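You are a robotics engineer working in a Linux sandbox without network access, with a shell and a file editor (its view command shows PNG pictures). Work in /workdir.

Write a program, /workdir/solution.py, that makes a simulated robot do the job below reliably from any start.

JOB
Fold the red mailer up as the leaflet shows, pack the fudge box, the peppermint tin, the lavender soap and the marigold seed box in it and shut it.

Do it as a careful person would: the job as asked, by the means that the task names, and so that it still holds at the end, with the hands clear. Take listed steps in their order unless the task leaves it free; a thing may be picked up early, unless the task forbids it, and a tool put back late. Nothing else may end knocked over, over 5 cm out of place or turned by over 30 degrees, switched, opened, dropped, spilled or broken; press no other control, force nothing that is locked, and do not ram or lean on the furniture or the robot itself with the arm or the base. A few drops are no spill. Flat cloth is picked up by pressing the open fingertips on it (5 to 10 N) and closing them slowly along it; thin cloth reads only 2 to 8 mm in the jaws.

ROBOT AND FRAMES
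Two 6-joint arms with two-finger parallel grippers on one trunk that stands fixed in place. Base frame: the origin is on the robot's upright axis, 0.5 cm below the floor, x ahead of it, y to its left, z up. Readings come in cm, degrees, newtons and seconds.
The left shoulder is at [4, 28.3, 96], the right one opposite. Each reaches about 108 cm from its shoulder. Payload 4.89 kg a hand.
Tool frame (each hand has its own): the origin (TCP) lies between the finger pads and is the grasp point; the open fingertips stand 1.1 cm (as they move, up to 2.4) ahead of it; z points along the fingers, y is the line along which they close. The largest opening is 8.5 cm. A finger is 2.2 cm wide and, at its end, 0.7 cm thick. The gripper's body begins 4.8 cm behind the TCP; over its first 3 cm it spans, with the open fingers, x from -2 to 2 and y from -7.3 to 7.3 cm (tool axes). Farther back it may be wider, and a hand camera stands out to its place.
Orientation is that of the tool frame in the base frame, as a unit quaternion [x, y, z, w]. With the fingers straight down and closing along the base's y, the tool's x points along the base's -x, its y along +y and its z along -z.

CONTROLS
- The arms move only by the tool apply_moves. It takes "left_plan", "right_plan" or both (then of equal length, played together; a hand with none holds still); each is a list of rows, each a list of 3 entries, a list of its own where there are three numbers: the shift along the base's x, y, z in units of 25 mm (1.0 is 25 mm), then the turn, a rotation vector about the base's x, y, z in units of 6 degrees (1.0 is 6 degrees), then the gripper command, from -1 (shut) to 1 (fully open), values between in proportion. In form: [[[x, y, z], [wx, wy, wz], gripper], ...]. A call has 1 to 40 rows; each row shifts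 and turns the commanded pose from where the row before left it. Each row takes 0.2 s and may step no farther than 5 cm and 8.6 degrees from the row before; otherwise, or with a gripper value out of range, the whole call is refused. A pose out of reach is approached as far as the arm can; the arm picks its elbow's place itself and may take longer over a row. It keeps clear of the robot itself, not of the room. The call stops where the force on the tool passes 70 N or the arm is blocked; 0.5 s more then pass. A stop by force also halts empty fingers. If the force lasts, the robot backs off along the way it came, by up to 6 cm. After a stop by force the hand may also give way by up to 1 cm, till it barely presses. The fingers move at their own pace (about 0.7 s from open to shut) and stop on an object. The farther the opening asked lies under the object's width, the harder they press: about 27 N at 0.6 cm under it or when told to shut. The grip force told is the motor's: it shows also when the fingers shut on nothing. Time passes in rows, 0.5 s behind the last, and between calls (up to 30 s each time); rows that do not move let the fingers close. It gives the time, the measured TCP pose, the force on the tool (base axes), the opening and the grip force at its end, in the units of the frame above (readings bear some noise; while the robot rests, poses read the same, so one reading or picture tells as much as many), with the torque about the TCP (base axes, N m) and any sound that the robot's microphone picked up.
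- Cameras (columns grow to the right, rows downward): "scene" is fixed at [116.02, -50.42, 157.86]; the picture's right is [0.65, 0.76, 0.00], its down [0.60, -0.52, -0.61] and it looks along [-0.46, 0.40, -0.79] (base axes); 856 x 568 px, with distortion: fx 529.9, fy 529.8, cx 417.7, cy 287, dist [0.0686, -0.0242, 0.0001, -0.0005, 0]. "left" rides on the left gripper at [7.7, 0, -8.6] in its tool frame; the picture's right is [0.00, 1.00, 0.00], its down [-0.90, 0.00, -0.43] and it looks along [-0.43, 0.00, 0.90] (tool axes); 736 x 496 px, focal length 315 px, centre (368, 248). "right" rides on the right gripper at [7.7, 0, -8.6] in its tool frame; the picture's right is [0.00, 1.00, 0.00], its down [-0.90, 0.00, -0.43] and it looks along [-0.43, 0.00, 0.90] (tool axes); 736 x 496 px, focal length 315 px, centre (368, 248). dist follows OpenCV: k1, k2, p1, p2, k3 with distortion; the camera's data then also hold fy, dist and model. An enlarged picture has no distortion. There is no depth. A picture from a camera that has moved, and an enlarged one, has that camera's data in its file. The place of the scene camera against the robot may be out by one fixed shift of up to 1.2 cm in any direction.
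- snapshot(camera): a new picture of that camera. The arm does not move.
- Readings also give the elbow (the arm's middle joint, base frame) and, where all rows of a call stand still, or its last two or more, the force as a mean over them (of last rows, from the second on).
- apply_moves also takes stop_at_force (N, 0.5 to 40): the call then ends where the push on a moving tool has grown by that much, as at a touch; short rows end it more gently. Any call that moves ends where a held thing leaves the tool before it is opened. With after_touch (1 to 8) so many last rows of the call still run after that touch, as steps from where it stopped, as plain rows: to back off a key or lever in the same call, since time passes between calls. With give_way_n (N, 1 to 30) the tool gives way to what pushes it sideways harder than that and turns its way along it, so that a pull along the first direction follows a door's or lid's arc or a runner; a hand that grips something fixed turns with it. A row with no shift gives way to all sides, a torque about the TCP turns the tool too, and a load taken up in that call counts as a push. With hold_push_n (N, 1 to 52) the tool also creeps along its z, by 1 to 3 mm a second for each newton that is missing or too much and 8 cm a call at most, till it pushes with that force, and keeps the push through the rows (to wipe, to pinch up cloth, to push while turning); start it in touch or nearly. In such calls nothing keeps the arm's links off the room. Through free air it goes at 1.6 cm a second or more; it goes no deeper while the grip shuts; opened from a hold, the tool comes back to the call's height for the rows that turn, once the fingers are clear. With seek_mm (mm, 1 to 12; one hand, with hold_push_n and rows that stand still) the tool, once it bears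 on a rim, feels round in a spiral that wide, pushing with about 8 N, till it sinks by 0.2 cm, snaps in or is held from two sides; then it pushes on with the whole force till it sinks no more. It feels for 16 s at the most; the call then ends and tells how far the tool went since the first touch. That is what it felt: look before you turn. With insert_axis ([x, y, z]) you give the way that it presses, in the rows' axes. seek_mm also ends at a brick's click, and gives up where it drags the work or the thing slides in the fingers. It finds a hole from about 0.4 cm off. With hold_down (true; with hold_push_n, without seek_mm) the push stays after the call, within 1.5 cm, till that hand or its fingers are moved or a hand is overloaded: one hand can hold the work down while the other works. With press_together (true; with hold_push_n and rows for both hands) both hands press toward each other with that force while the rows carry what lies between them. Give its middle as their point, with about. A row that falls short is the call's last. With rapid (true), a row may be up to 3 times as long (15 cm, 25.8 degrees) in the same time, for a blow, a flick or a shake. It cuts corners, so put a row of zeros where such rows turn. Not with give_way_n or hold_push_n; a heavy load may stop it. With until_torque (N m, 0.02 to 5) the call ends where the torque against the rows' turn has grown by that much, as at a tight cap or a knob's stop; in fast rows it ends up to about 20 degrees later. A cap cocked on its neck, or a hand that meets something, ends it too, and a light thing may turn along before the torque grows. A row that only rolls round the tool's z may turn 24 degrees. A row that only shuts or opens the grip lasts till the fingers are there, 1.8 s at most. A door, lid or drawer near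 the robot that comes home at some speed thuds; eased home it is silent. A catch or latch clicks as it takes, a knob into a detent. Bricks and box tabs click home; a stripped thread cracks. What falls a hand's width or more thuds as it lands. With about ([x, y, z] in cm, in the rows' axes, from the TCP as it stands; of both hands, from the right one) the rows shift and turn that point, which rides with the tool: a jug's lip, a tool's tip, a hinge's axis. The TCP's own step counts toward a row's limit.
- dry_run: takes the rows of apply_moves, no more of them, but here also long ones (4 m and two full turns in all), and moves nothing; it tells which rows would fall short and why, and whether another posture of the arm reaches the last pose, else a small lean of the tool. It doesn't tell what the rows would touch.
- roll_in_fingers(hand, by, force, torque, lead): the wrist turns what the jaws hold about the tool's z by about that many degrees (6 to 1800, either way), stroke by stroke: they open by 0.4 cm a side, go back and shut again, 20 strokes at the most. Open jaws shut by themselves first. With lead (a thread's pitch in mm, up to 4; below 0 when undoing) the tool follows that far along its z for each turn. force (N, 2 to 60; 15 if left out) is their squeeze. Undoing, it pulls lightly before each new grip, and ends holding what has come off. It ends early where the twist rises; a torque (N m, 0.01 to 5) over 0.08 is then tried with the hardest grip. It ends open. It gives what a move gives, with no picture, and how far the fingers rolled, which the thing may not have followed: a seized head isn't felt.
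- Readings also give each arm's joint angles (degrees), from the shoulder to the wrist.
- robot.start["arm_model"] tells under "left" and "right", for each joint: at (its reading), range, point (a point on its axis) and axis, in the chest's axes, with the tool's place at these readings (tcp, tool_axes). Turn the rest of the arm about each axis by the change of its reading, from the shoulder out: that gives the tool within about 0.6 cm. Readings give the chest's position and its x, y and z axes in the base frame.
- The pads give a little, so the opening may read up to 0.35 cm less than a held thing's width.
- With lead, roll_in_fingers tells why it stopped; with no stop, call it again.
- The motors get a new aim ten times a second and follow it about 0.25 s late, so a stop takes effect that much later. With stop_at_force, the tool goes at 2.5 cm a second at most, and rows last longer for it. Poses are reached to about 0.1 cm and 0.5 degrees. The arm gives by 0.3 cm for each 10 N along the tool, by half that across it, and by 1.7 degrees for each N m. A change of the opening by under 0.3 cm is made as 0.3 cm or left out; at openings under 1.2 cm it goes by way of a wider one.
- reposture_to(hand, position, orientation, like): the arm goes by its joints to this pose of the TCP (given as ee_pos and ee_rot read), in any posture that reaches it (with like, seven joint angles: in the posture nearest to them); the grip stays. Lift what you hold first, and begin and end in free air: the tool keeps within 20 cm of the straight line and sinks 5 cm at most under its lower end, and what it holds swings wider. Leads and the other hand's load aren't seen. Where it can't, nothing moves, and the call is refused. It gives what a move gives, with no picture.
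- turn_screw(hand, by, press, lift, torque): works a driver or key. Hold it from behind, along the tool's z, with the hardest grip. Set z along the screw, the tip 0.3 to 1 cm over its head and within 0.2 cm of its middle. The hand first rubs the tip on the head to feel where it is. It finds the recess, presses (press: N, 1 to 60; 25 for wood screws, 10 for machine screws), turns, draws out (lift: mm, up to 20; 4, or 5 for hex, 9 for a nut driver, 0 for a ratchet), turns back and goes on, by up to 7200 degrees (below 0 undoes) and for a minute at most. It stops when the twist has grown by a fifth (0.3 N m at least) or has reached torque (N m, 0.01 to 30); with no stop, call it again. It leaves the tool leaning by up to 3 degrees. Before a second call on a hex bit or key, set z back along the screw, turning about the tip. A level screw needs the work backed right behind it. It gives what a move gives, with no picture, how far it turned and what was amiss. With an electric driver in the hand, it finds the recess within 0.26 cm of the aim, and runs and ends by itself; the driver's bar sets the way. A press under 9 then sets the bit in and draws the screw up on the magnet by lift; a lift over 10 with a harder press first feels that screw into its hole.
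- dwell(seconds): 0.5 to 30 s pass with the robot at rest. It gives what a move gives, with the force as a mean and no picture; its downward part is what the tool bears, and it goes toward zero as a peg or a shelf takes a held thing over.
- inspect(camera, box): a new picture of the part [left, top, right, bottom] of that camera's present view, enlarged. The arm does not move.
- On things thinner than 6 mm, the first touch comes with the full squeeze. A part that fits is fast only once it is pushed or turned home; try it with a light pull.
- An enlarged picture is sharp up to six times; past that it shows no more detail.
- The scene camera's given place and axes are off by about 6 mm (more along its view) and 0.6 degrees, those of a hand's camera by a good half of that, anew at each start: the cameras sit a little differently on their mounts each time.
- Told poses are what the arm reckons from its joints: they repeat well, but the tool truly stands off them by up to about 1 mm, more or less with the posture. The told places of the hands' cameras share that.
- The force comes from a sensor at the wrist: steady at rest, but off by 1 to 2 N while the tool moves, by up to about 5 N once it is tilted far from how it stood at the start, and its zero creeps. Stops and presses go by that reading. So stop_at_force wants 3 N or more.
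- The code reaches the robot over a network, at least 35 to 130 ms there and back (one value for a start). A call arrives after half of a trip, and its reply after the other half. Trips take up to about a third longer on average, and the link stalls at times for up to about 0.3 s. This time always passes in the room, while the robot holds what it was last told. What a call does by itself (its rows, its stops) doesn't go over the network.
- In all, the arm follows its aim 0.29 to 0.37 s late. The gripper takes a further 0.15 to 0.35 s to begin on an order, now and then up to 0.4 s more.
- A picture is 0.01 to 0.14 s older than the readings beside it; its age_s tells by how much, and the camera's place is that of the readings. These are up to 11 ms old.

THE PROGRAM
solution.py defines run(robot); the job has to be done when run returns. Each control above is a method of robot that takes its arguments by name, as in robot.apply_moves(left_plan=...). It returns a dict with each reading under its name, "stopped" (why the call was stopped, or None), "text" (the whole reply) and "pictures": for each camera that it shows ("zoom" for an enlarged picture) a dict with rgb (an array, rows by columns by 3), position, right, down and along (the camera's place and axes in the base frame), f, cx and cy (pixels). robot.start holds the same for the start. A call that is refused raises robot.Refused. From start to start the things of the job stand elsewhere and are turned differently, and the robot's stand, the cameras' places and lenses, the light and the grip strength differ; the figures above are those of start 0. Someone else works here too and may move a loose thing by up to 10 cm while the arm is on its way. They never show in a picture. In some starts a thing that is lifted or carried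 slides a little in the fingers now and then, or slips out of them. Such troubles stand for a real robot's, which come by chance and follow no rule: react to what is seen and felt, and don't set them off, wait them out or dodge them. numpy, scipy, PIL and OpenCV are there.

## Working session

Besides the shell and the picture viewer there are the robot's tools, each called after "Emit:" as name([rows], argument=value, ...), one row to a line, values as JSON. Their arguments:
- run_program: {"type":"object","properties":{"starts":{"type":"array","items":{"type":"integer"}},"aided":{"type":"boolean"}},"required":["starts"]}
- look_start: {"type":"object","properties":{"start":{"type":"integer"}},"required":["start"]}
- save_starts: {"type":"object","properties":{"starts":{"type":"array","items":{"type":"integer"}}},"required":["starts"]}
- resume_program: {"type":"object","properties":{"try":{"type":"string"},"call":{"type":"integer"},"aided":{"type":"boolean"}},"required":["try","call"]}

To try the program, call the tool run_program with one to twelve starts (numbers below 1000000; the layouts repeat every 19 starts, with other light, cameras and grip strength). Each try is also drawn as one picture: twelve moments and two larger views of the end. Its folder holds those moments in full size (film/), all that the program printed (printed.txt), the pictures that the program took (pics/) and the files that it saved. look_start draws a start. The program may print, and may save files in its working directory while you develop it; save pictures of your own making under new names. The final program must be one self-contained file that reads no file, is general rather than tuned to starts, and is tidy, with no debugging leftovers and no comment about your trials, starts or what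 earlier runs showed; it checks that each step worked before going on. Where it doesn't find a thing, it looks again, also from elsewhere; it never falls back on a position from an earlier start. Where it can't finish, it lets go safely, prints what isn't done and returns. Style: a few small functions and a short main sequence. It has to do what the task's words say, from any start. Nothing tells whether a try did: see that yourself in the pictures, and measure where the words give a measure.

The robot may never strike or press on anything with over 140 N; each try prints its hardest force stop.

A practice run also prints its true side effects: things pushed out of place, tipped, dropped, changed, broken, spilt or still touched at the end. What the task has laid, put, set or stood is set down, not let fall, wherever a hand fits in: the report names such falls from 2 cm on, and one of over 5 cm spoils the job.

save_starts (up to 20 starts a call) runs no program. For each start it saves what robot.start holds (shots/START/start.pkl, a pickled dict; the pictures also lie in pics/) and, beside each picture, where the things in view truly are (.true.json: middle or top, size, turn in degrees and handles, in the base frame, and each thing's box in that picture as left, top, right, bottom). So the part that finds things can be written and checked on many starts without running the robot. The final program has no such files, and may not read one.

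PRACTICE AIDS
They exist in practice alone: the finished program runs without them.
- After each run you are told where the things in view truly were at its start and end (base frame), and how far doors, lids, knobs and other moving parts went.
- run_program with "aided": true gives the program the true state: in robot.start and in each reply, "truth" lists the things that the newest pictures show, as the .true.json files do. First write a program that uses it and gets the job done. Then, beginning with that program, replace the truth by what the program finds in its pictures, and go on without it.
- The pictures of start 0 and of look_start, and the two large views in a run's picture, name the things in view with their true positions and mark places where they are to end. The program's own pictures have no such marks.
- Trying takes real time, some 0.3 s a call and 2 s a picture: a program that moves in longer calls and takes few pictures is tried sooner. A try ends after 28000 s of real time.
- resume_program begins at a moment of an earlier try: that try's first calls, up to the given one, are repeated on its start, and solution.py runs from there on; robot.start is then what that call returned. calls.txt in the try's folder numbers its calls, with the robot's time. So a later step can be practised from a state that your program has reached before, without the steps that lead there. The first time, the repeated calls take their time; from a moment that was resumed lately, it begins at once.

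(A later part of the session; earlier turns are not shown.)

View /workdir/my/a.png

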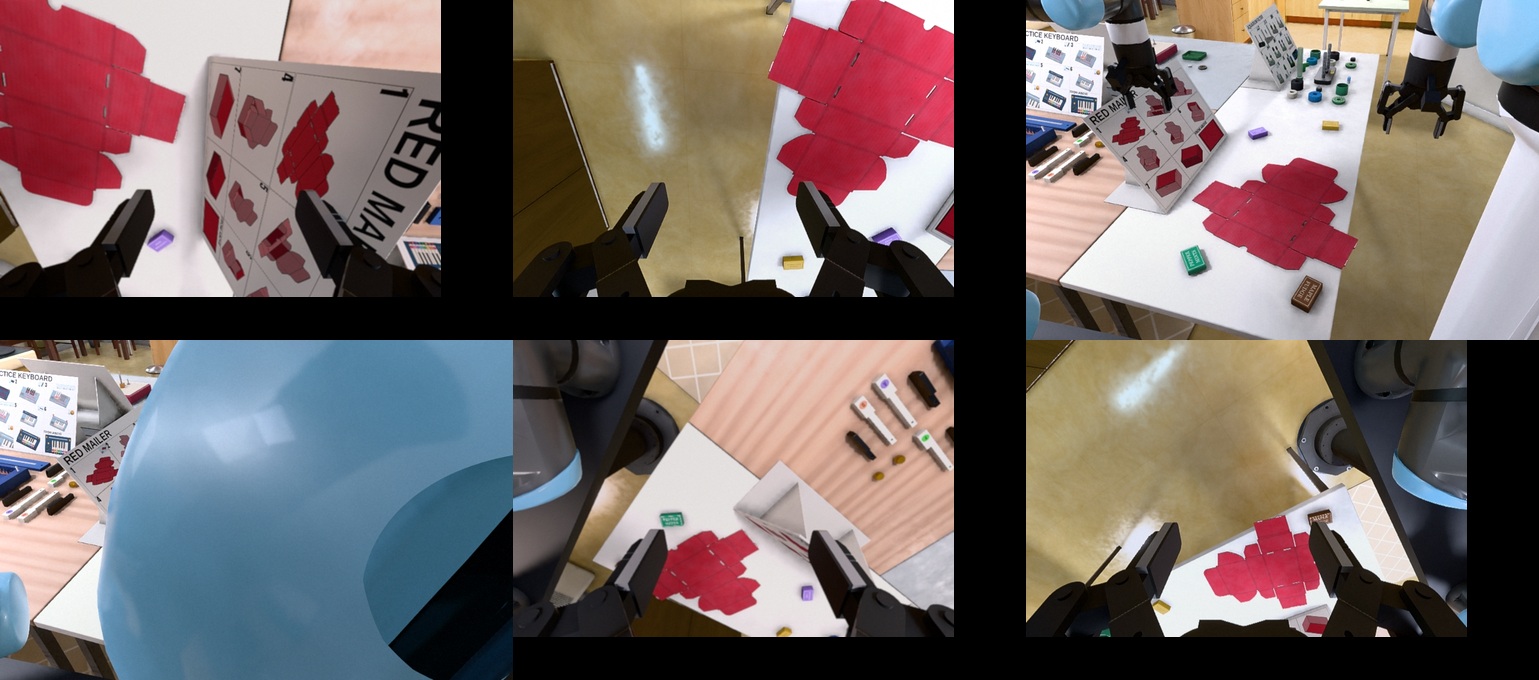

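```bash
cd /workdir && ls && wc -l src/* && cat src/a_geom.py src/b_rig.py src/c_model.py
```

```text
dev
my
pics
runs
shots
solution.py
src
start0
  210 src/a_geom.py
   58 src/b_rig.py
   82 src/c_model.py
  173 src/d_vision.py
  100 src/e_things.py
  172 src/f_room.py
  269 src/g_poses.py
  150 src/h_goods.py
  191 src/i_place.py
  105 src/j_fold.py
   30 src/k_main.py
 1540 total
"""Fold the red mailer, pack the four goods in it and shut it.

Lengths are in cm and angles in degrees.  The mailer's frame has its origin on
the table under the middle of its floor, x to its right and y towards its lid.
A side is +1 for right and -1 for left, of the robot as well as of the mailer.
"""
import re
from functools import partial
from itertools import product
from typing import NamedTuple

import cv2
import numpy as np
from scipy import ndimage
from scipy.optimize import least_squares
from scipy.spatial import cKDTree
from scipy.spatial.transform import Rotation

X, Y, Z = np.eye(3)
SIDES = (1, -1)
NAME = {1: "right", -1: "left"}
OPEN = 8.5


class Trouble(Exception):
    """A step did not work."""


# ---------------------------------------------------------------- geometry

def vec(x, y, z=0.0):
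    return np.array([x, y, z], float)


def norm(v):
    return np.linalg.norm(v, axis=-1)


def cos(angle):
    return np.cos(np.radians(angle))


def sin(angle):
    return np.sin(np.radians(angle))


def heading(angle):
    return vec(cos(angle), sin(angle))


def bearing(v):
    return np.degrees(np.arctan2(v[1], v[0]))


def wrap(angle):
    return (angle + 180) % 360 - 180


def rot(axis, angle=1.0):
    return cv2.Rodrigues(np.radians(angle * axis))[0]


def grid(*axes):
    return np.stack(np.meshgrid(*axes, indexing="ij"), -1).reshape(-1, len(axes)).astype(float)


def shortfall(margin):
    """Cost of the margins that are below zero."""
    return np.minimum(margin, 0) ** 2


class Pose(NamedTuple):
    """Place, orientation and opening of a gripper."""
    p: np.ndarray
    R: np.ndarray
    w: float

    def shifted(self, by):
        return self._replace(p=self.p + by)

    def raised(self, by):
        return self.shifted(by * Z)

    def backed(self, by):
        return self.shifted(-by * self.R[:, 2])

    def opened(self, w):
        return self._replace(w=w)

    def swung(self, pivot, axis, angle):
        turn = rot(axis, angle)
        return Pose(pivot + turn @ (self.p - pivot), turn @ self.R, self.w)


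def stacked(poses):
    """Many poses as one Pose of arrays."""
    return Pose(*(np.array(field, float) for field in zip(*poses)))


class Frame:
    """A frame that lies on the table."""

    def __init__(self, origin, yaw):
        self.origin, self.yaw = np.array(origin, float), yaw

    @property
    def axes(self):
        return rot(Z, self.yaw)

    def outward(self, points):
        return points @ self.axes.T + self.origin

    def inward(self, points):
        return (points - self.origin) @ self.axes

    def world(self, pose):
        return Pose(self.outward(pose.p), self.axes @ pose.R, pose.w)

    def local(self, pose):
        return Pose(self.inward(pose.p), self.axes.T @ pose.R, pose.w)


def tool(camera, lean=vec(0, 0)):
    """Fingers down with the camera on the given side, then the wrist leaned over by `lean`."""
    return rot(np.cross(Z, lean)) @ np.column_stack([camera, np.cross(-Z, camera), -Z])


def tip_ahead(w):
    """How far the fingertips stand ahead of the TCP at an opening."""
    return np.sqrt(5.75 ** 2 - (w / 2 - 0.57) ** 2) - 3.3


def tip(point, R, w=0.0, edge=vec(0, 0), finger=vec(0, 0), back=0.0):
    """The pose that puts the fingertips at a point.

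    `finger` picks the finger and `edge` the edge of its pad that lie in these
    directions; `back` moves the spot from the pad towards the finger's back.
    """
    spot = vec(1.1 * np.sign(edge @ R[:, 0]), (w / 2 + back) * np.sign(finger @ R[:, 1]), tip_ahead(w))
    return Pose(point - R @ spot, R, w)


def subdivide(start, path, step, turn):
    """The path from `start` on, in steps no longer than `step` and `turn`."""
    steps = []
    for end in path:
        shift, twist = end.p - start.p, Rotation.from_matrix(end.R @ start.R.T).as_rotvec(degrees=True)
        count = max(1, int(np.ceil(max(norm(shift) / step, norm(twist) / turn))))
        steps += [Pose(start.p + shift * k / count, rot(twist, k / count) @ start.R, end.w)
                  for k in range(1, count + 1)]
        start = end
    return steps


# ---------------------------------------------------------------- the arms

def arm_base(side):
    return vec(6, -42 * side, 96)


def solve_arm(side, pose):
    """Elbow, forearm's end and both wrist points, and the room left to the arm's limits in cm."""
    def dot(a, b):
        return (a * b).sum(-1)

    mirror = vec(1, side, 1)
    x, z = pose.R[..., 0] * mirror, pose.R[..., 2] * mirror
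    wrist = (pose.p - arm_base(side)) * mirror - 24.2 * z
    pan = np.arctan2(wrist[..., 1], wrist[..., 0]) - np.arcsin(np.minimum(1, 13.4 / norm(wrist[..., :2])))
    out = np.stack([np.cos(pan), np.sin(pan), 0 * pan], -1)
    across = np.cross(Z, out)
    link = np.cross(z, across)
    link /= norm(link)[..., None] + 1e-9
    knuckle = wrist - 10 * link
    span = np.hypot(dot(knuckle, out), knuckle[..., 2])
    bend = np.arccos(np.clip((span ** 2 - 42.5 ** 2 - 39.2 ** 2) / (2 * 42.5 * 39.2), -1, 1))
    lift = (np.arctan2(dot(knuckle, out), knuckle[..., 2])
            - np.arctan2(39.2 * np.sin(bend), 42.5 + 39.2 * np.cos(bend)))
    pitch = np.degrees(lift + bend + np.arctan2(link[..., 2], dot(link, out)))
    swing = np.degrees(np.arcsin(np.clip(dot(z, across), -1, 1)))
    roll = np.degrees(np.arctan2(dot(np.cross(x, link), z), -dot(link, x)))
    elbow = 42.5 * (np.sin(lift)[..., None] * out + np.cos(lift)[..., None] * Z)
    spare = np.min([81.7 - span, span - 15, (268 - pitch) / 3, (pitch + 60) / 3,
                    (80 - abs(swing)) / 3, (172 - abs(roll)) / 3], 0)
    points = (elbow, knuckle - 12.7 * across, knuckle, wrist)
    return [p * mirror + arm_base(side) for p in points], spare


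def arm_balls(side, pose):
    """Centres and radii of balls that cover arm and hand, and the room left to the arm's limits."""
    (elbow, end, knuckle, wrist), spare = solve_arm(side, pose)
    balls = [(elbow + (end - elbow) * part, 5) for part in np.linspace(0, 1, 6)]
    balls += [((end + knuckle) / 2, 4.5), (knuckle, 6), (wrist, 6)]
    w, ahead = pose.w, tip_ahead(pose.w)
    hand = [(0, 0, -17, 4.2), (0, 0, -13, 4.2), (0, 0, -9.5, 4), (8.3, 0, -9.8, 2.2), (5, 0, -10, 1.7),
            (-4.5, 0, -9, 1.9)]
    for k in SIDES:
        hand += [(0, k * (w / 2 + 0.35), ahead - 0.9, 0.9), (0, k * (w / 2 + 1), ahead - 3.2, 1.4),
                 (0, k * (w / 3 + 2.4), -3.5, 1.9), (0, k * (w / 8 + 4.3), -6.2, 2.1)]
    for *place, radius in hand:
        balls.append((pose.p + sum(pose.R[..., k] * np.asarray(place[k])[..., None] for k in range(3)), radius))
    return np.stack([centre for centre, _ in balls], -2), np.array([radius for _, radius in balls]), spare


def arm_gap(poses):
    """The distance between the two arms."""
    (right, radii, _), (left, _, _) = (arm_balls(side, poses[side]) for side in SIDES)
    return (norm(right[..., None, :] - left[..., None, :, :]) - radii - radii[:, None]).min((-2, -1))


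class Rig:
    """Moves both arms and keeps the poses they were last told."""

    def __init__(self, robot):
        self.robot, self.reading, self.clicks = robot, robot.start, 0
        self.aim = {side: self.measured(side) for side in SIDES}

    def read(self, side, what):
        return np.array(self.reading[f"{NAME[side]}_{what}"], float)

    def measured(self, side):
        return Pose(self.read(side, "ee_pos"), Rotation.from_quat(self.read(side, "ee_rot")).as_matrix(),
                    min(OPEN, float(self.read(side, "gripper_width"))))

    def balls(self):
        """Balls that cover both arms."""
        for side in SIDES:
            centres, radii, _ = arm_balls(side, self.aim[side])
            yield from zip(centres, radii)
            yield from ((centre, 9) for centre in np.linspace(arm_base(side), centres[0], 6) + 7 * side * Y)

    def take(self, reply):
        self.reading = reply
        self.clicks += sum(line.count("click") for line in reply["text"].splitlines() if line.startswith("heard"))

    def wait(self, seconds):
        self.take(self.robot.dwell(seconds=seconds))

    def row(self, side, pose):
        last, self.aim[side] = self.aim[side], pose
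        twist = Rotation.from_matrix(pose.R @ last.R.T).as_rotvec(degrees=True)
        return [((pose.p - last.p) / 2.5).tolist(), (twist / 6).tolist(), float(np.clip(2 * pose.w / OPEN - 1, -1, 1))]

    def move(self, paths, step=3.5, turn=8, **options):
        """Move the hands along their paths together; tells whether a touch ended the move."""
        todo = {side: subdivide(self.aim[side], paths.get(side, [self.aim[side]]), step, turn) for side in SIDES}
        moving = list(paths)
        while count := max(map(len, todo.values())):
            todo = {side: poses + poses[-1:] * (count - len(poses)) for side, poses in todo.items()}
            plans = {f"{NAME[side]}_plan": [self.row(side, pose) for pose in todo[side][:40]] for side in moving}
            self.take(self.robot.apply_moves(**plans, **options))
            stop = self.reading["stopped"]
            if not stop and all(norm(self.measured(side).p - self.aim[side].p) < 2.5 for side in moving):
                todo = {side: poses[40:] for side, poses in todo.items()}
                continue
            self.aim = {side: self.measured(side).opened(self.aim[side].w) for side in SIDES}
            if stop and "left the tool" in stop:
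                # A card that slides out between the pads ends a call too; both hands then go on as planned.
                done, moving = min(int(re.search(r"row (\d+)", stop)[1]), count - 1), SIDES
                todo = {side: subdivide(self.aim[side], [poses[done]], min(step, 0.7), turn) + poses[done + 1:]
                        for side, poses in todo.items()}
            elif stop and "stop_at_force" in options:
                return True
            else:
                raise Trouble(f"an arm was held up: {stop or 'out of reach'}")
        return False


# ---------------------------------------------------------------- the mailer

CARD = 0.3
HALF_DEPTH = 5.65
HALF_WIDTH = 9.33
WALL_TOP = 6.6
LID_HINGE = vec(0, HALF_DEPTH, 6.45)
LID_LENGTH = 10.97
WING_HINGE = 8.17


def die_cut():
    """Each panel's parent, a point on its crease, the crease's axis and its outline, lying flat."""
    def mirrored(half):
        return half + [(-x, y) for x, y in half[::-1]]

    ear = [(9, 5.88), (9, 11.63), (11.65, 11.45), (14.08, 10.05), (14.08, 6.27), (13.65, 5.88)]
    wing = [(8.2, 12.25), (9.05, 12.42), (9.9, 12.8), (10.7, 13.4), (11.6, 14.28), (12.5, 15.47),
            (13.38, 16.86), (13.38, 20.3), (8.17, 22.15)]
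    tuck = [(7.6, 22.92), (7.53, 26.45), (7.36, 27.2), (6.9, 27.85), (6.2, 28.3), (5.4, 28.45)]
    panels = {
        "floor": (None, (0, 0), X, mirrored([(9.33, -5.65), (9.33, 5.65)])),
        "front": ("floor", (0, -5.65), -X, mirrored([(9.05, -5.65), (9.05, -11.9)])),
        "back": ("floor", (0, 5.65), X, mirrored([(9.05, 5.65), (9.05, 11.95)])),
        "lid": ("back", (0, 11.95), X, mirrored([(8.2, 11.95), (8.17, 22.15), (8.03, 22.92)])),
        "tuck": ("lid", (0, 22.92), X, mirrored(tuck)),
    }
    for s in SIDES:
        for name, parent, crease, outline in (
                ("front ear", "front", 9, [(x, -y) for x, y in ear]),
                ("back ear", "back", 9, ear),
                ("wing", "lid", 8.17, wing),
                ("outer", "floor", 9.33, [(9.33, -5.7), (15.62, -5.7), (15.62, 5.7), (9.33, 5.7)]),
                ("top", ("outer", s), 15.62, [(15.62, -5.3), (16.32, -5.3), (16.32, 5.3), (15.62, 5.3)]),
                ("inner", ("top", s), 16.32, [(16.32, -5.3), (22.15, -4.95), (22.15, 4.95), (16.32, 5.3)])):
            panels[name, s] = (parent, (s * crease, 0), -s * Y, [(s * x, y) for x, y in outline])
    return {name: (parent, vec(*crease, CARD / 2), axis, np.array([vec(x, y, CARD / 2) for x, y in outline]))
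            for name, (parent, crease, axis, outline) in panels.items()}


PANELS = die_cut()


def along_outline(outline, step):
    """Points along a closed outline, and its direction at each."""
    points, directions = [], []
    for a, b in zip(outline, np.roll(outline, -1, 0)):
        count = int(norm(b - a) / step) + 1
        points += [a + (b - a) * (k + 0.5) / count for k in range(count)]
        directions += [(b - a) / norm(b - a)] * count
    return np.array(points), np.array(directions)


class Mailer(Frame):
    """Where the mailer is, and how far each of its creases is folded."""

    def __init__(self, origin, yaw):
        super().__init__(origin, yaw)
        self.angles = {}

    def panels(self, changes=None):
        """Each panel's outline and normal in the base frame."""
        angles = {**self.angles, **(changes or {})}
        placed, panels = {None: (self.axes, self.origin)}, {}
        for name, (parent, crease, axis, outline) in PANELS.items():
            (R, shift), fold = placed[parent], rot(axis, angles.get(name, 0))
            R, shift = placed[name] = R @ fold, shift + R @ (crease - fold @ crease)
            panels[name] = outline @ R.T + shift, R[:, 2]
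        return panels

    def cloud(self):
        """Points spread over all the panels."""
        points = []
        for outline, _ in self.panels().values():
            middle = outline.mean(0)
            points += [along_outline(middle + (outline - middle) * part, 1.2)[0] for part in (1, 0.7, 0.4, 0.1)]
        return np.vstack(points)


FLAT_BLANK = Mailer(vec(0, 0), 0).cloud()
```

```bash
cd /workdir && cat src/d_vision.py src/e_things.py
```

```text
# ---------------------------------------------------------------- pictures

class View:
    """A white-balanced picture with its camera; `error` is that camera's mounting error."""

    def __init__(self, camera, picture, error, balls):
        self.camera, self.picture, self.error = camera, picture, error
        rgb = cv2.GaussianBlur(np.asarray(picture["rgb"], np.float32), (0, 0), 0.7)
        pale = rgb[rgb.min(2) >= 0.72 * rgb.max(2)]
        white = np.median(pale[pale[:, 1] >= np.percentile(pale[:, 1], 60)], 0) + 1
        self.rgb = rgb = (rgb / white).astype(np.float32)
        red, green, blue = rgb.transpose(2, 0, 1)
        hue, _, self.value = cv2.split(cv2.cvtColor(rgb, cv2.COLOR_RGB2HSV))
        self.hue = (hue + 50) % 360 - 50
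        self.saturation = np.ptp(rgb, axis=2) / (self.value + 0.05)
        self.redness = red - green - abs(green - blue)
        self.red_share = self.redness / (red + 0.05)
        position, axes = self.place()
        ring = np.array([heading(angle) for angle in range(0, 360, 30)]) @ axes
        self.robot = self.silhouette(centre + 1.3 * radius * ring for centre, radius in balls
                                     if (centre - position) @ axes[2] > 2 * radius)

    def place(self, error=None):
        """The camera's position and its axes as rows."""
        error = self.error if error is None else error
        axes = np.array([self.picture[key] for key in ("right", "down", "along")])
        return self.picture["position"] + error[:3] @ axes, rot(error[3:]) @ axes

    def project(self, points, error=None):
        """Column and row of base-frame points."""
        picture, (position, axes) = self.picture, self.place(error)
        local = (points - position) @ axes.T
        x, y = (local[..., k] / np.maximum(local[..., 2], 0.5) for k in (0, 1))
        k1, k2, p1, p2, k3 = picture.get("dist", np.zeros(5))
        r = np.minimum(x * x + y * y, 1.2)
        bulge = 1 + k1 * r + k2 * r ** 2 + k3 * r ** 3
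        x, y = (x * bulge + 2 * p1 * x * y + p2 * (r + 2 * x * x), y * bulge + 2 * p2 * x * y + p1 * (r + 2 * y * y))
        return np.stack([picture["cx"] + picture["f"] * x, picture["cy"] + picture.get("fy", picture["f"]) * y], -1) - 0.5

    def on_plane(self, pixels, z):
        """The points at the height z that these pixels show."""
        (position, axes), aimed = self.place(), pixels - np.array([self.picture["cx"], self.picture["cy"]])
        for _ in range(4):
            rays = np.c_[aimed, np.full(len(aimed), self.picture["f"])] @ axes
            aimed = aimed + pixels - self.project(position + rays)
        return position + rays * (z - position[2]) / np.minimum(rays[:, 2:], -1)

    def scale(self, points):
        """Pixels per cm at these points."""
        position, axes = self.place()
        return self.picture["f"] / np.maximum((points - position) @ axes[2], 0.5)

    def sample(self, image, points):
        return read_pixels(image, self.project(points))

    def silhouette(self, shapes):
        """The pixels covered by convex shapes."""
        mask = np.zeros(self.value.shape, np.uint8)
        for shape in shapes:
            cv2.fillConvexPoly(mask, cv2.convexHull(np.int32(self.project(shape) * 8)), 1, shift=3)
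        return mask > 0


def read_pixels(image, pixels):
    return ndimage.map_coordinates(np.float32(image), [pixels[..., 1], pixels[..., 0]], order=1)


MAP_X, MAP_Y = np.arange(10, 140), np.arange(-115, 116)


def map_points(z):
    """The points of a one-centimetre map of the room in front of the robot, at one height."""
    return grid(MAP_X, MAP_Y, [z]).reshape(len(MAP_X), len(MAP_Y), 3)


def find_pattern(views, reds, others, z):
    """Match and frame of the best place on the plane z for a pattern of red and other points."""
    pad, layers, best = 35, {}, (-np.inf, None)
    for level in set(reds[:, 2]) | set(others[:, 2]):
        votes = [view.sample(np.where((view.saturation > 0.25) & (abs(view.hue) < 24), 1, -1) * (view.value > 0.15),
                             map_points(z + level)) for view in views]
        layers[level] = np.pad(np.clip(sum(votes), -1.5, 1.5), pad)
    for yaw in range(-180, 180, 4):
        match = 0
        for points, sign in ((reds, 1), (others, -1)):
            cells = np.round(points @ rot(Z, yaw).T).astype(int) + pad
            match += sum(layers[level][i:i + len(MAP_X), j:j + len(MAP_Y)]
                         for (i, j, _), level in zip(cells, points[:, 2])) * (sign / len(points))
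        if match.max() > best[0]:
            i, j = np.unravel_index(match.argmax(), match.shape)
            best = match.max(), Frame(vec(MAP_X[i], MAP_Y[j], z), yaw)
    return best


def find_blank(views, heights):
    """The flat mailer's rough place, or None."""
    points = grid(np.arange(-27, 28, 3), np.arange(-17, 34, 3), [CARD])
    gap = cKDTree(FLAT_BLANK).query(points)[0]
    finds = [find_pattern(views, points[gap < 0.9], points[(gap > 1.5) & (gap < 5)], z) for z in heights]
    match, frame = max(finds, key=lambda find: find[0])
    return Mailer(frame.origin, frame.yaw) if match > 1 else None


def on_leaflet(across, up):
    """Points of the leaflet's leaning board, from the middle of its foot."""
    return grid(across, up) @ np.array([X, vec(0, sin(27), cos(27))])


def find_leaflet(views, z):
    """The frame of the leaflet's foot, found by its three rows of red drawings, or None."""
    columns, rows = np.array([-13.3, 0, 13.3]), np.array([4.6, 13.2, 21.6])
    drawings = on_leaflet(np.r_[columns - 1.5, columns + 1.5], np.r_[rows - 1, rows + 1])
    paper = np.vstack([on_leaflet([-20, -6.7, 6.7, 20], [*rows, 9.2, 18.2, 26]), on_leaflet(columns, [0.3, 9.2, 18.2, 29])])
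    match, frame = find_pattern(views, drawings, paper, z)
    return frame if match > 1.1 else None


def find_edges(view, mailer, names, leeway):
    """Outline points of the named panels, the picture's outward normals there and the red edges seen."""
    panels, eye = mailer.panels(), view.place()[0]
    faces = {name: outline + normal * CARD / 2 * np.sign((eye - outline[0]) @ normal)
             for name, (outline, normal) in panels.items()}
    covered = view.silhouette(faces.values())
    points, normals = [], []
    for name in names:
        spots, directions = along_outline(faces[name], 0.6)
        pixels = view.project(spots)
        outward = (view.project(spots + 0.05 * directions) - pixels)[:, ::-1] * [1, -1]
        outward *= np.sign(((pixels - view.project(faces[name].mean(0))) * outward).sum(1))[:, None]
        points.append(spots)
        normals.append(outward / (norm(outward)[:, None] + 1e-9))
    points, normals = np.vstack(points), np.vstack(normals)
    pixels, span = view.project(points), np.clip(leeway * view.scale(points), 3, 40)[:, None]
    steps = np.arange(-44, 44.1, 0.5)
    lines = pixels[:, None] + steps[:, None] * normals[:, None]
    free = ~((read_pixels(covered, lines) > 0.5) & (steps > 2) & (steps < span + 4)).any(1)
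    fall = -ndimage.gaussian_filter1d(read_pixels(view.redness, lines), 1.5, order=1)
    peak, each = np.where(abs(steps) <= span, fall, -1).argmax(1), np.arange(len(points))
    before, at, after = (fall[each, peak + k] for k in (-1, 0, 1))
    between = np.clip(0.25 * (after - before) / np.maximum(2 * at - before - after, 1e-6), -0.5, 0.5)
    seen = pixels + (steps[peak] + between)[:, None] * normals
    inside, outside = seen - 2.5 * normals, seen + 3 * normals
    keep = (free & (read_pixels(view.red_share, inside) > 0.2) & (read_pixels(view.value, outside + 3 * normals) > 0.3)
            & (read_pixels(view.redness, outside) < 0.4 * read_pixels(view.redness, inside)))
    return points[keep], normals[keep], seen[keep]


def fit_mailer(views, mailer, names, height_doubt=1e-3, calibrate=False):
    """Move the mailer, and if asked the cameras, to where its edges are seen; gives how many agree."""
    errors = {view.camera: view.error for view in views if calibrate}
    doubts = np.array([[0.8] * 3 + [0.5] * 3 if camera == "scene" else [0.3] * 6 for camera in errors]).ravel()

    def misfit(values):
        moved = Frame(mailer.origin + values[:3], mailer.yaw + values[3])
        tried = dict(zip(errors, values[4:].reshape(-1, 6)))
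        gaps = [((view.project(moved.outward(mailer.inward(points)), tried.get(view.camera)) - seen) * normals).sum(1)
                / (1 + 0.08 * view.scale(points)) for view, (points, normals, seen) in zip(views, edges)]
        return np.concatenate([*gaps, values[:4] / [3, 3, height_doubt, 10], values[4:] / doubts])

    for leeway in (2.5, 1.5, 0.8, 0.4):
        edges = [find_edges(view, mailer, names, leeway) for view in views]
        count = sum(len(points) for points, _, _ in edges)
        values, weights = np.concatenate([np.zeros(4), *errors.values()]), np.ones(count + 4 + len(doubts))
        for _ in range(4):
            values = least_squares(lambda v: misfit(v) * weights, values, method="lm", max_nfev=100).x
            gaps = misfit(values)[:count]
            weights[:count] = (1 + gaps ** 2) ** -0.5
        mailer.origin, mailer.yaw = mailer.origin + values[:3], mailer.yaw + values[3]
        for error, found in zip(errors.values(), values[4:].reshape(-1, 6)):
            error[:] = found
    return (abs(gaps) < 1).sum()


def fold_angle(views, mailer, name, angles, leaflet):
    """Of the angles that explain nearly the most red in the pictures, the one closest to the expected."""
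    explained = np.zeros(len(angles))
    for view in views:
        shapes = [view.silhouette(outline for outline, _ in mailer.panels({name: angle}).values()) for angle in angles]
        shown = np.any(shapes, 0) & (view.red_share > 0.2) & (view.value > 0.1)
        if shown.sum() > 100:
            red = shown & (view.red_share > 0.55 * np.median(view.red_share[shown]))
            red &= ~view.silhouette([leaflet.outward(on_leaflet([-21, 21], [0, 26]))])
            pixel_area = max(view.scale(mailer.panels()[name][0].mean(0)), 1) ** -2
            explained += [(red & shape).sum() * pixel_area for shape in shapes]
    likely = np.array(angles)[explained >= explained.max() - 3]
    return likely[abs(likely - mailer.angles[name]).argmin()]


def map_table(views, mailer, leaflet):
    """For each point of the map, how far inside the table's edge it lies."""
    points, votes = map_points(mailer.origin[2]), 0
    for view in views:
        pale = (view.saturation < 0.14) & (view.value > 0.4)
        coloured = (view.saturation > 0.2) & (view.red_share < 0.25)
        votes += view.sample((pale - 2.0 * coloured) * ~view.robot, points) * (1 if view.camera == "scene" else 0.3)
    near = (leaflet.inward(points)[..., 1] < 12) & (norm(points - mailer.origin) < 62)
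    seen = ndimage.binary_opening((votes > 0.5) & near, np.ones((3, 3)))
    parts, _ = ndimage.label(seen)
    beside = cKDTree(mailer.cloud()).query(points)[0] < 4
    touching = [part for part in np.unique(parts[beside]) if part and (parts == part).sum() > 150]
    if not touching:
        raise Trouble("the table was not found")
    top = np.zeros(seen.shape, np.uint8)
    cv2.fillConvexPoly(top, cv2.convexHull(np.int32(np.argwhere(np.isin(parts, touching))[:, ::-1])), 1)
    return ndimage.distance_transform_edt(top) - ndimage.distance_transform_edt(1 - top) + 0.5 - top


# Range of hues, usual hue and brightness against the table.
GOODS = {"fudge box": (8, 44, 25, 0.55), "peppermint tin": (125, 190, 158, 0.7),
         "lavender soap": (232, 290, 259, 0.85), "marigold seed box": (28, 68, 46, 0.95)}


class Good(Frame):
    """One of the things to pack: a block with its length along x."""

    def __init__(self, name, origin, yaw=0.0, size=(6.5, 4.1, 1.9)):
        super().__init__(origin, yaw)
        self.name, self.size = name, np.array(size)

    def corners(self):
        return self.outward(grid([-0.5, 0.5], [-0.5, 0.5], [0, 1]) * self.size)

    def cloud(self):
        return self.outward(grid(np.linspace(-0.5, 0.5, 7), np.linspace(-0.5, 0.5, 5), [0.5, 1]) * self.size)


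def plain_areas(view, colour, z):
    """The pixels of a colour that belong to large even surfaces, such as the floor."""
    shades = np.log(view.rgb + 0.1)
    slope = norm(np.dstack([ndimage.gaussian_gradient_magnitude(shades[..., k], 1.0) for k in range(3)]))
    parts, _ = ndimage.label(ndimage.binary_opening(colour & (slope < max(0.02, 2.5 * np.median(slope)))))
    largest_good = 60 * (view.picture["f"] / (view.place()[0][2] - z)) ** 2
    return ndimage.binary_dilation((np.bincount(parts.ravel()) > largest_good)[parts] & (parts > 0), iterations=2)


def sightings(view, name, z):
    """The patches of a good's colour and size in a picture, as (doubt, good, outline in pixels)."""
    low, high, hue, brightness = GOODS[name]
    reds = view.red_share[(view.red_share > 0.3) & (view.value > 0.3)]
    colour = ((view.hue > low) & (view.hue < high) & (view.saturation > (0.22 if high < 90 else 0.14))
              & (view.value > 0.1) & (view.red_share < (0.65 * np.median(reds) if len(reds) > 500 else 0.35)))
    colour &= ~plain_areas(view, colour, z)
    parts, _ = ndimage.label(ndimage.binary_opening(ndimage.binary_closing(colour, iterations=3), iterations=3))
    for label in np.flatnonzero(np.bincount(parts.ravel()) > 60)[1:]:
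        patch = parts == label
        outline = cv2.convexHull(np.int32(np.argwhere(patch)[:, ::-1]))[:, 0]
        middle, sides, turn = cv2.minAreaRect(np.float32(view.on_plane(outline, z + 1)[:, :2]))
        length, width = max(sides), min(sides)
        if 4.5 < length < 12 and 3 < width < 9:
            around = ndimage.binary_dilation(patch, iterations=10) & ~ndimage.binary_dilation(patch, iterations=4)
            shade = np.median(view.value[patch]) / np.percentile(view.value[around], 85)
            fill = ndimage.binary_fill_holes(patch).sum() / cv2.contourArea(outline)
            doubt = norm([(length - 7.2) / 2, (width - 5) / 2, 8 * max(0, 1 - fill),
                          (np.median(view.hue[patch]) - hue) / 10, (shade - brightness) / 0.25])
            yield doubt, Good(name, vec(*middle, z), turn + 90 * (sides[0] < sides[1])), outline


def fit_good(good, view, outline):
    """The block whose silhouette best matches an outline in a picture."""
    directions = np.array([heading(angle)[:2] for angle in range(0, 360, 6)]).T

    def block(values):
        return Good(good.name, vec(*values[:2], good.origin[2]), values[2], values[3:])

    def misfit(values):
        gaps = (view.project(block(values).corners()) @ directions).max(0) - (outline @ directions).max(0) - 0.7
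        return np.r_[gaps / view.scale(good.origin), (values[3:] - good.size) * [0.15, 0.25, 0.8]]

    fits = [least_squares(misfit, [*good.origin[:2], good.yaw + turn, *good.size], loss="soft_l1", f_scale=0.1)
            for turn in (0, 45, 90, 135)]
    return block(min(fits, key=lambda fit: fit.cost).x)
```

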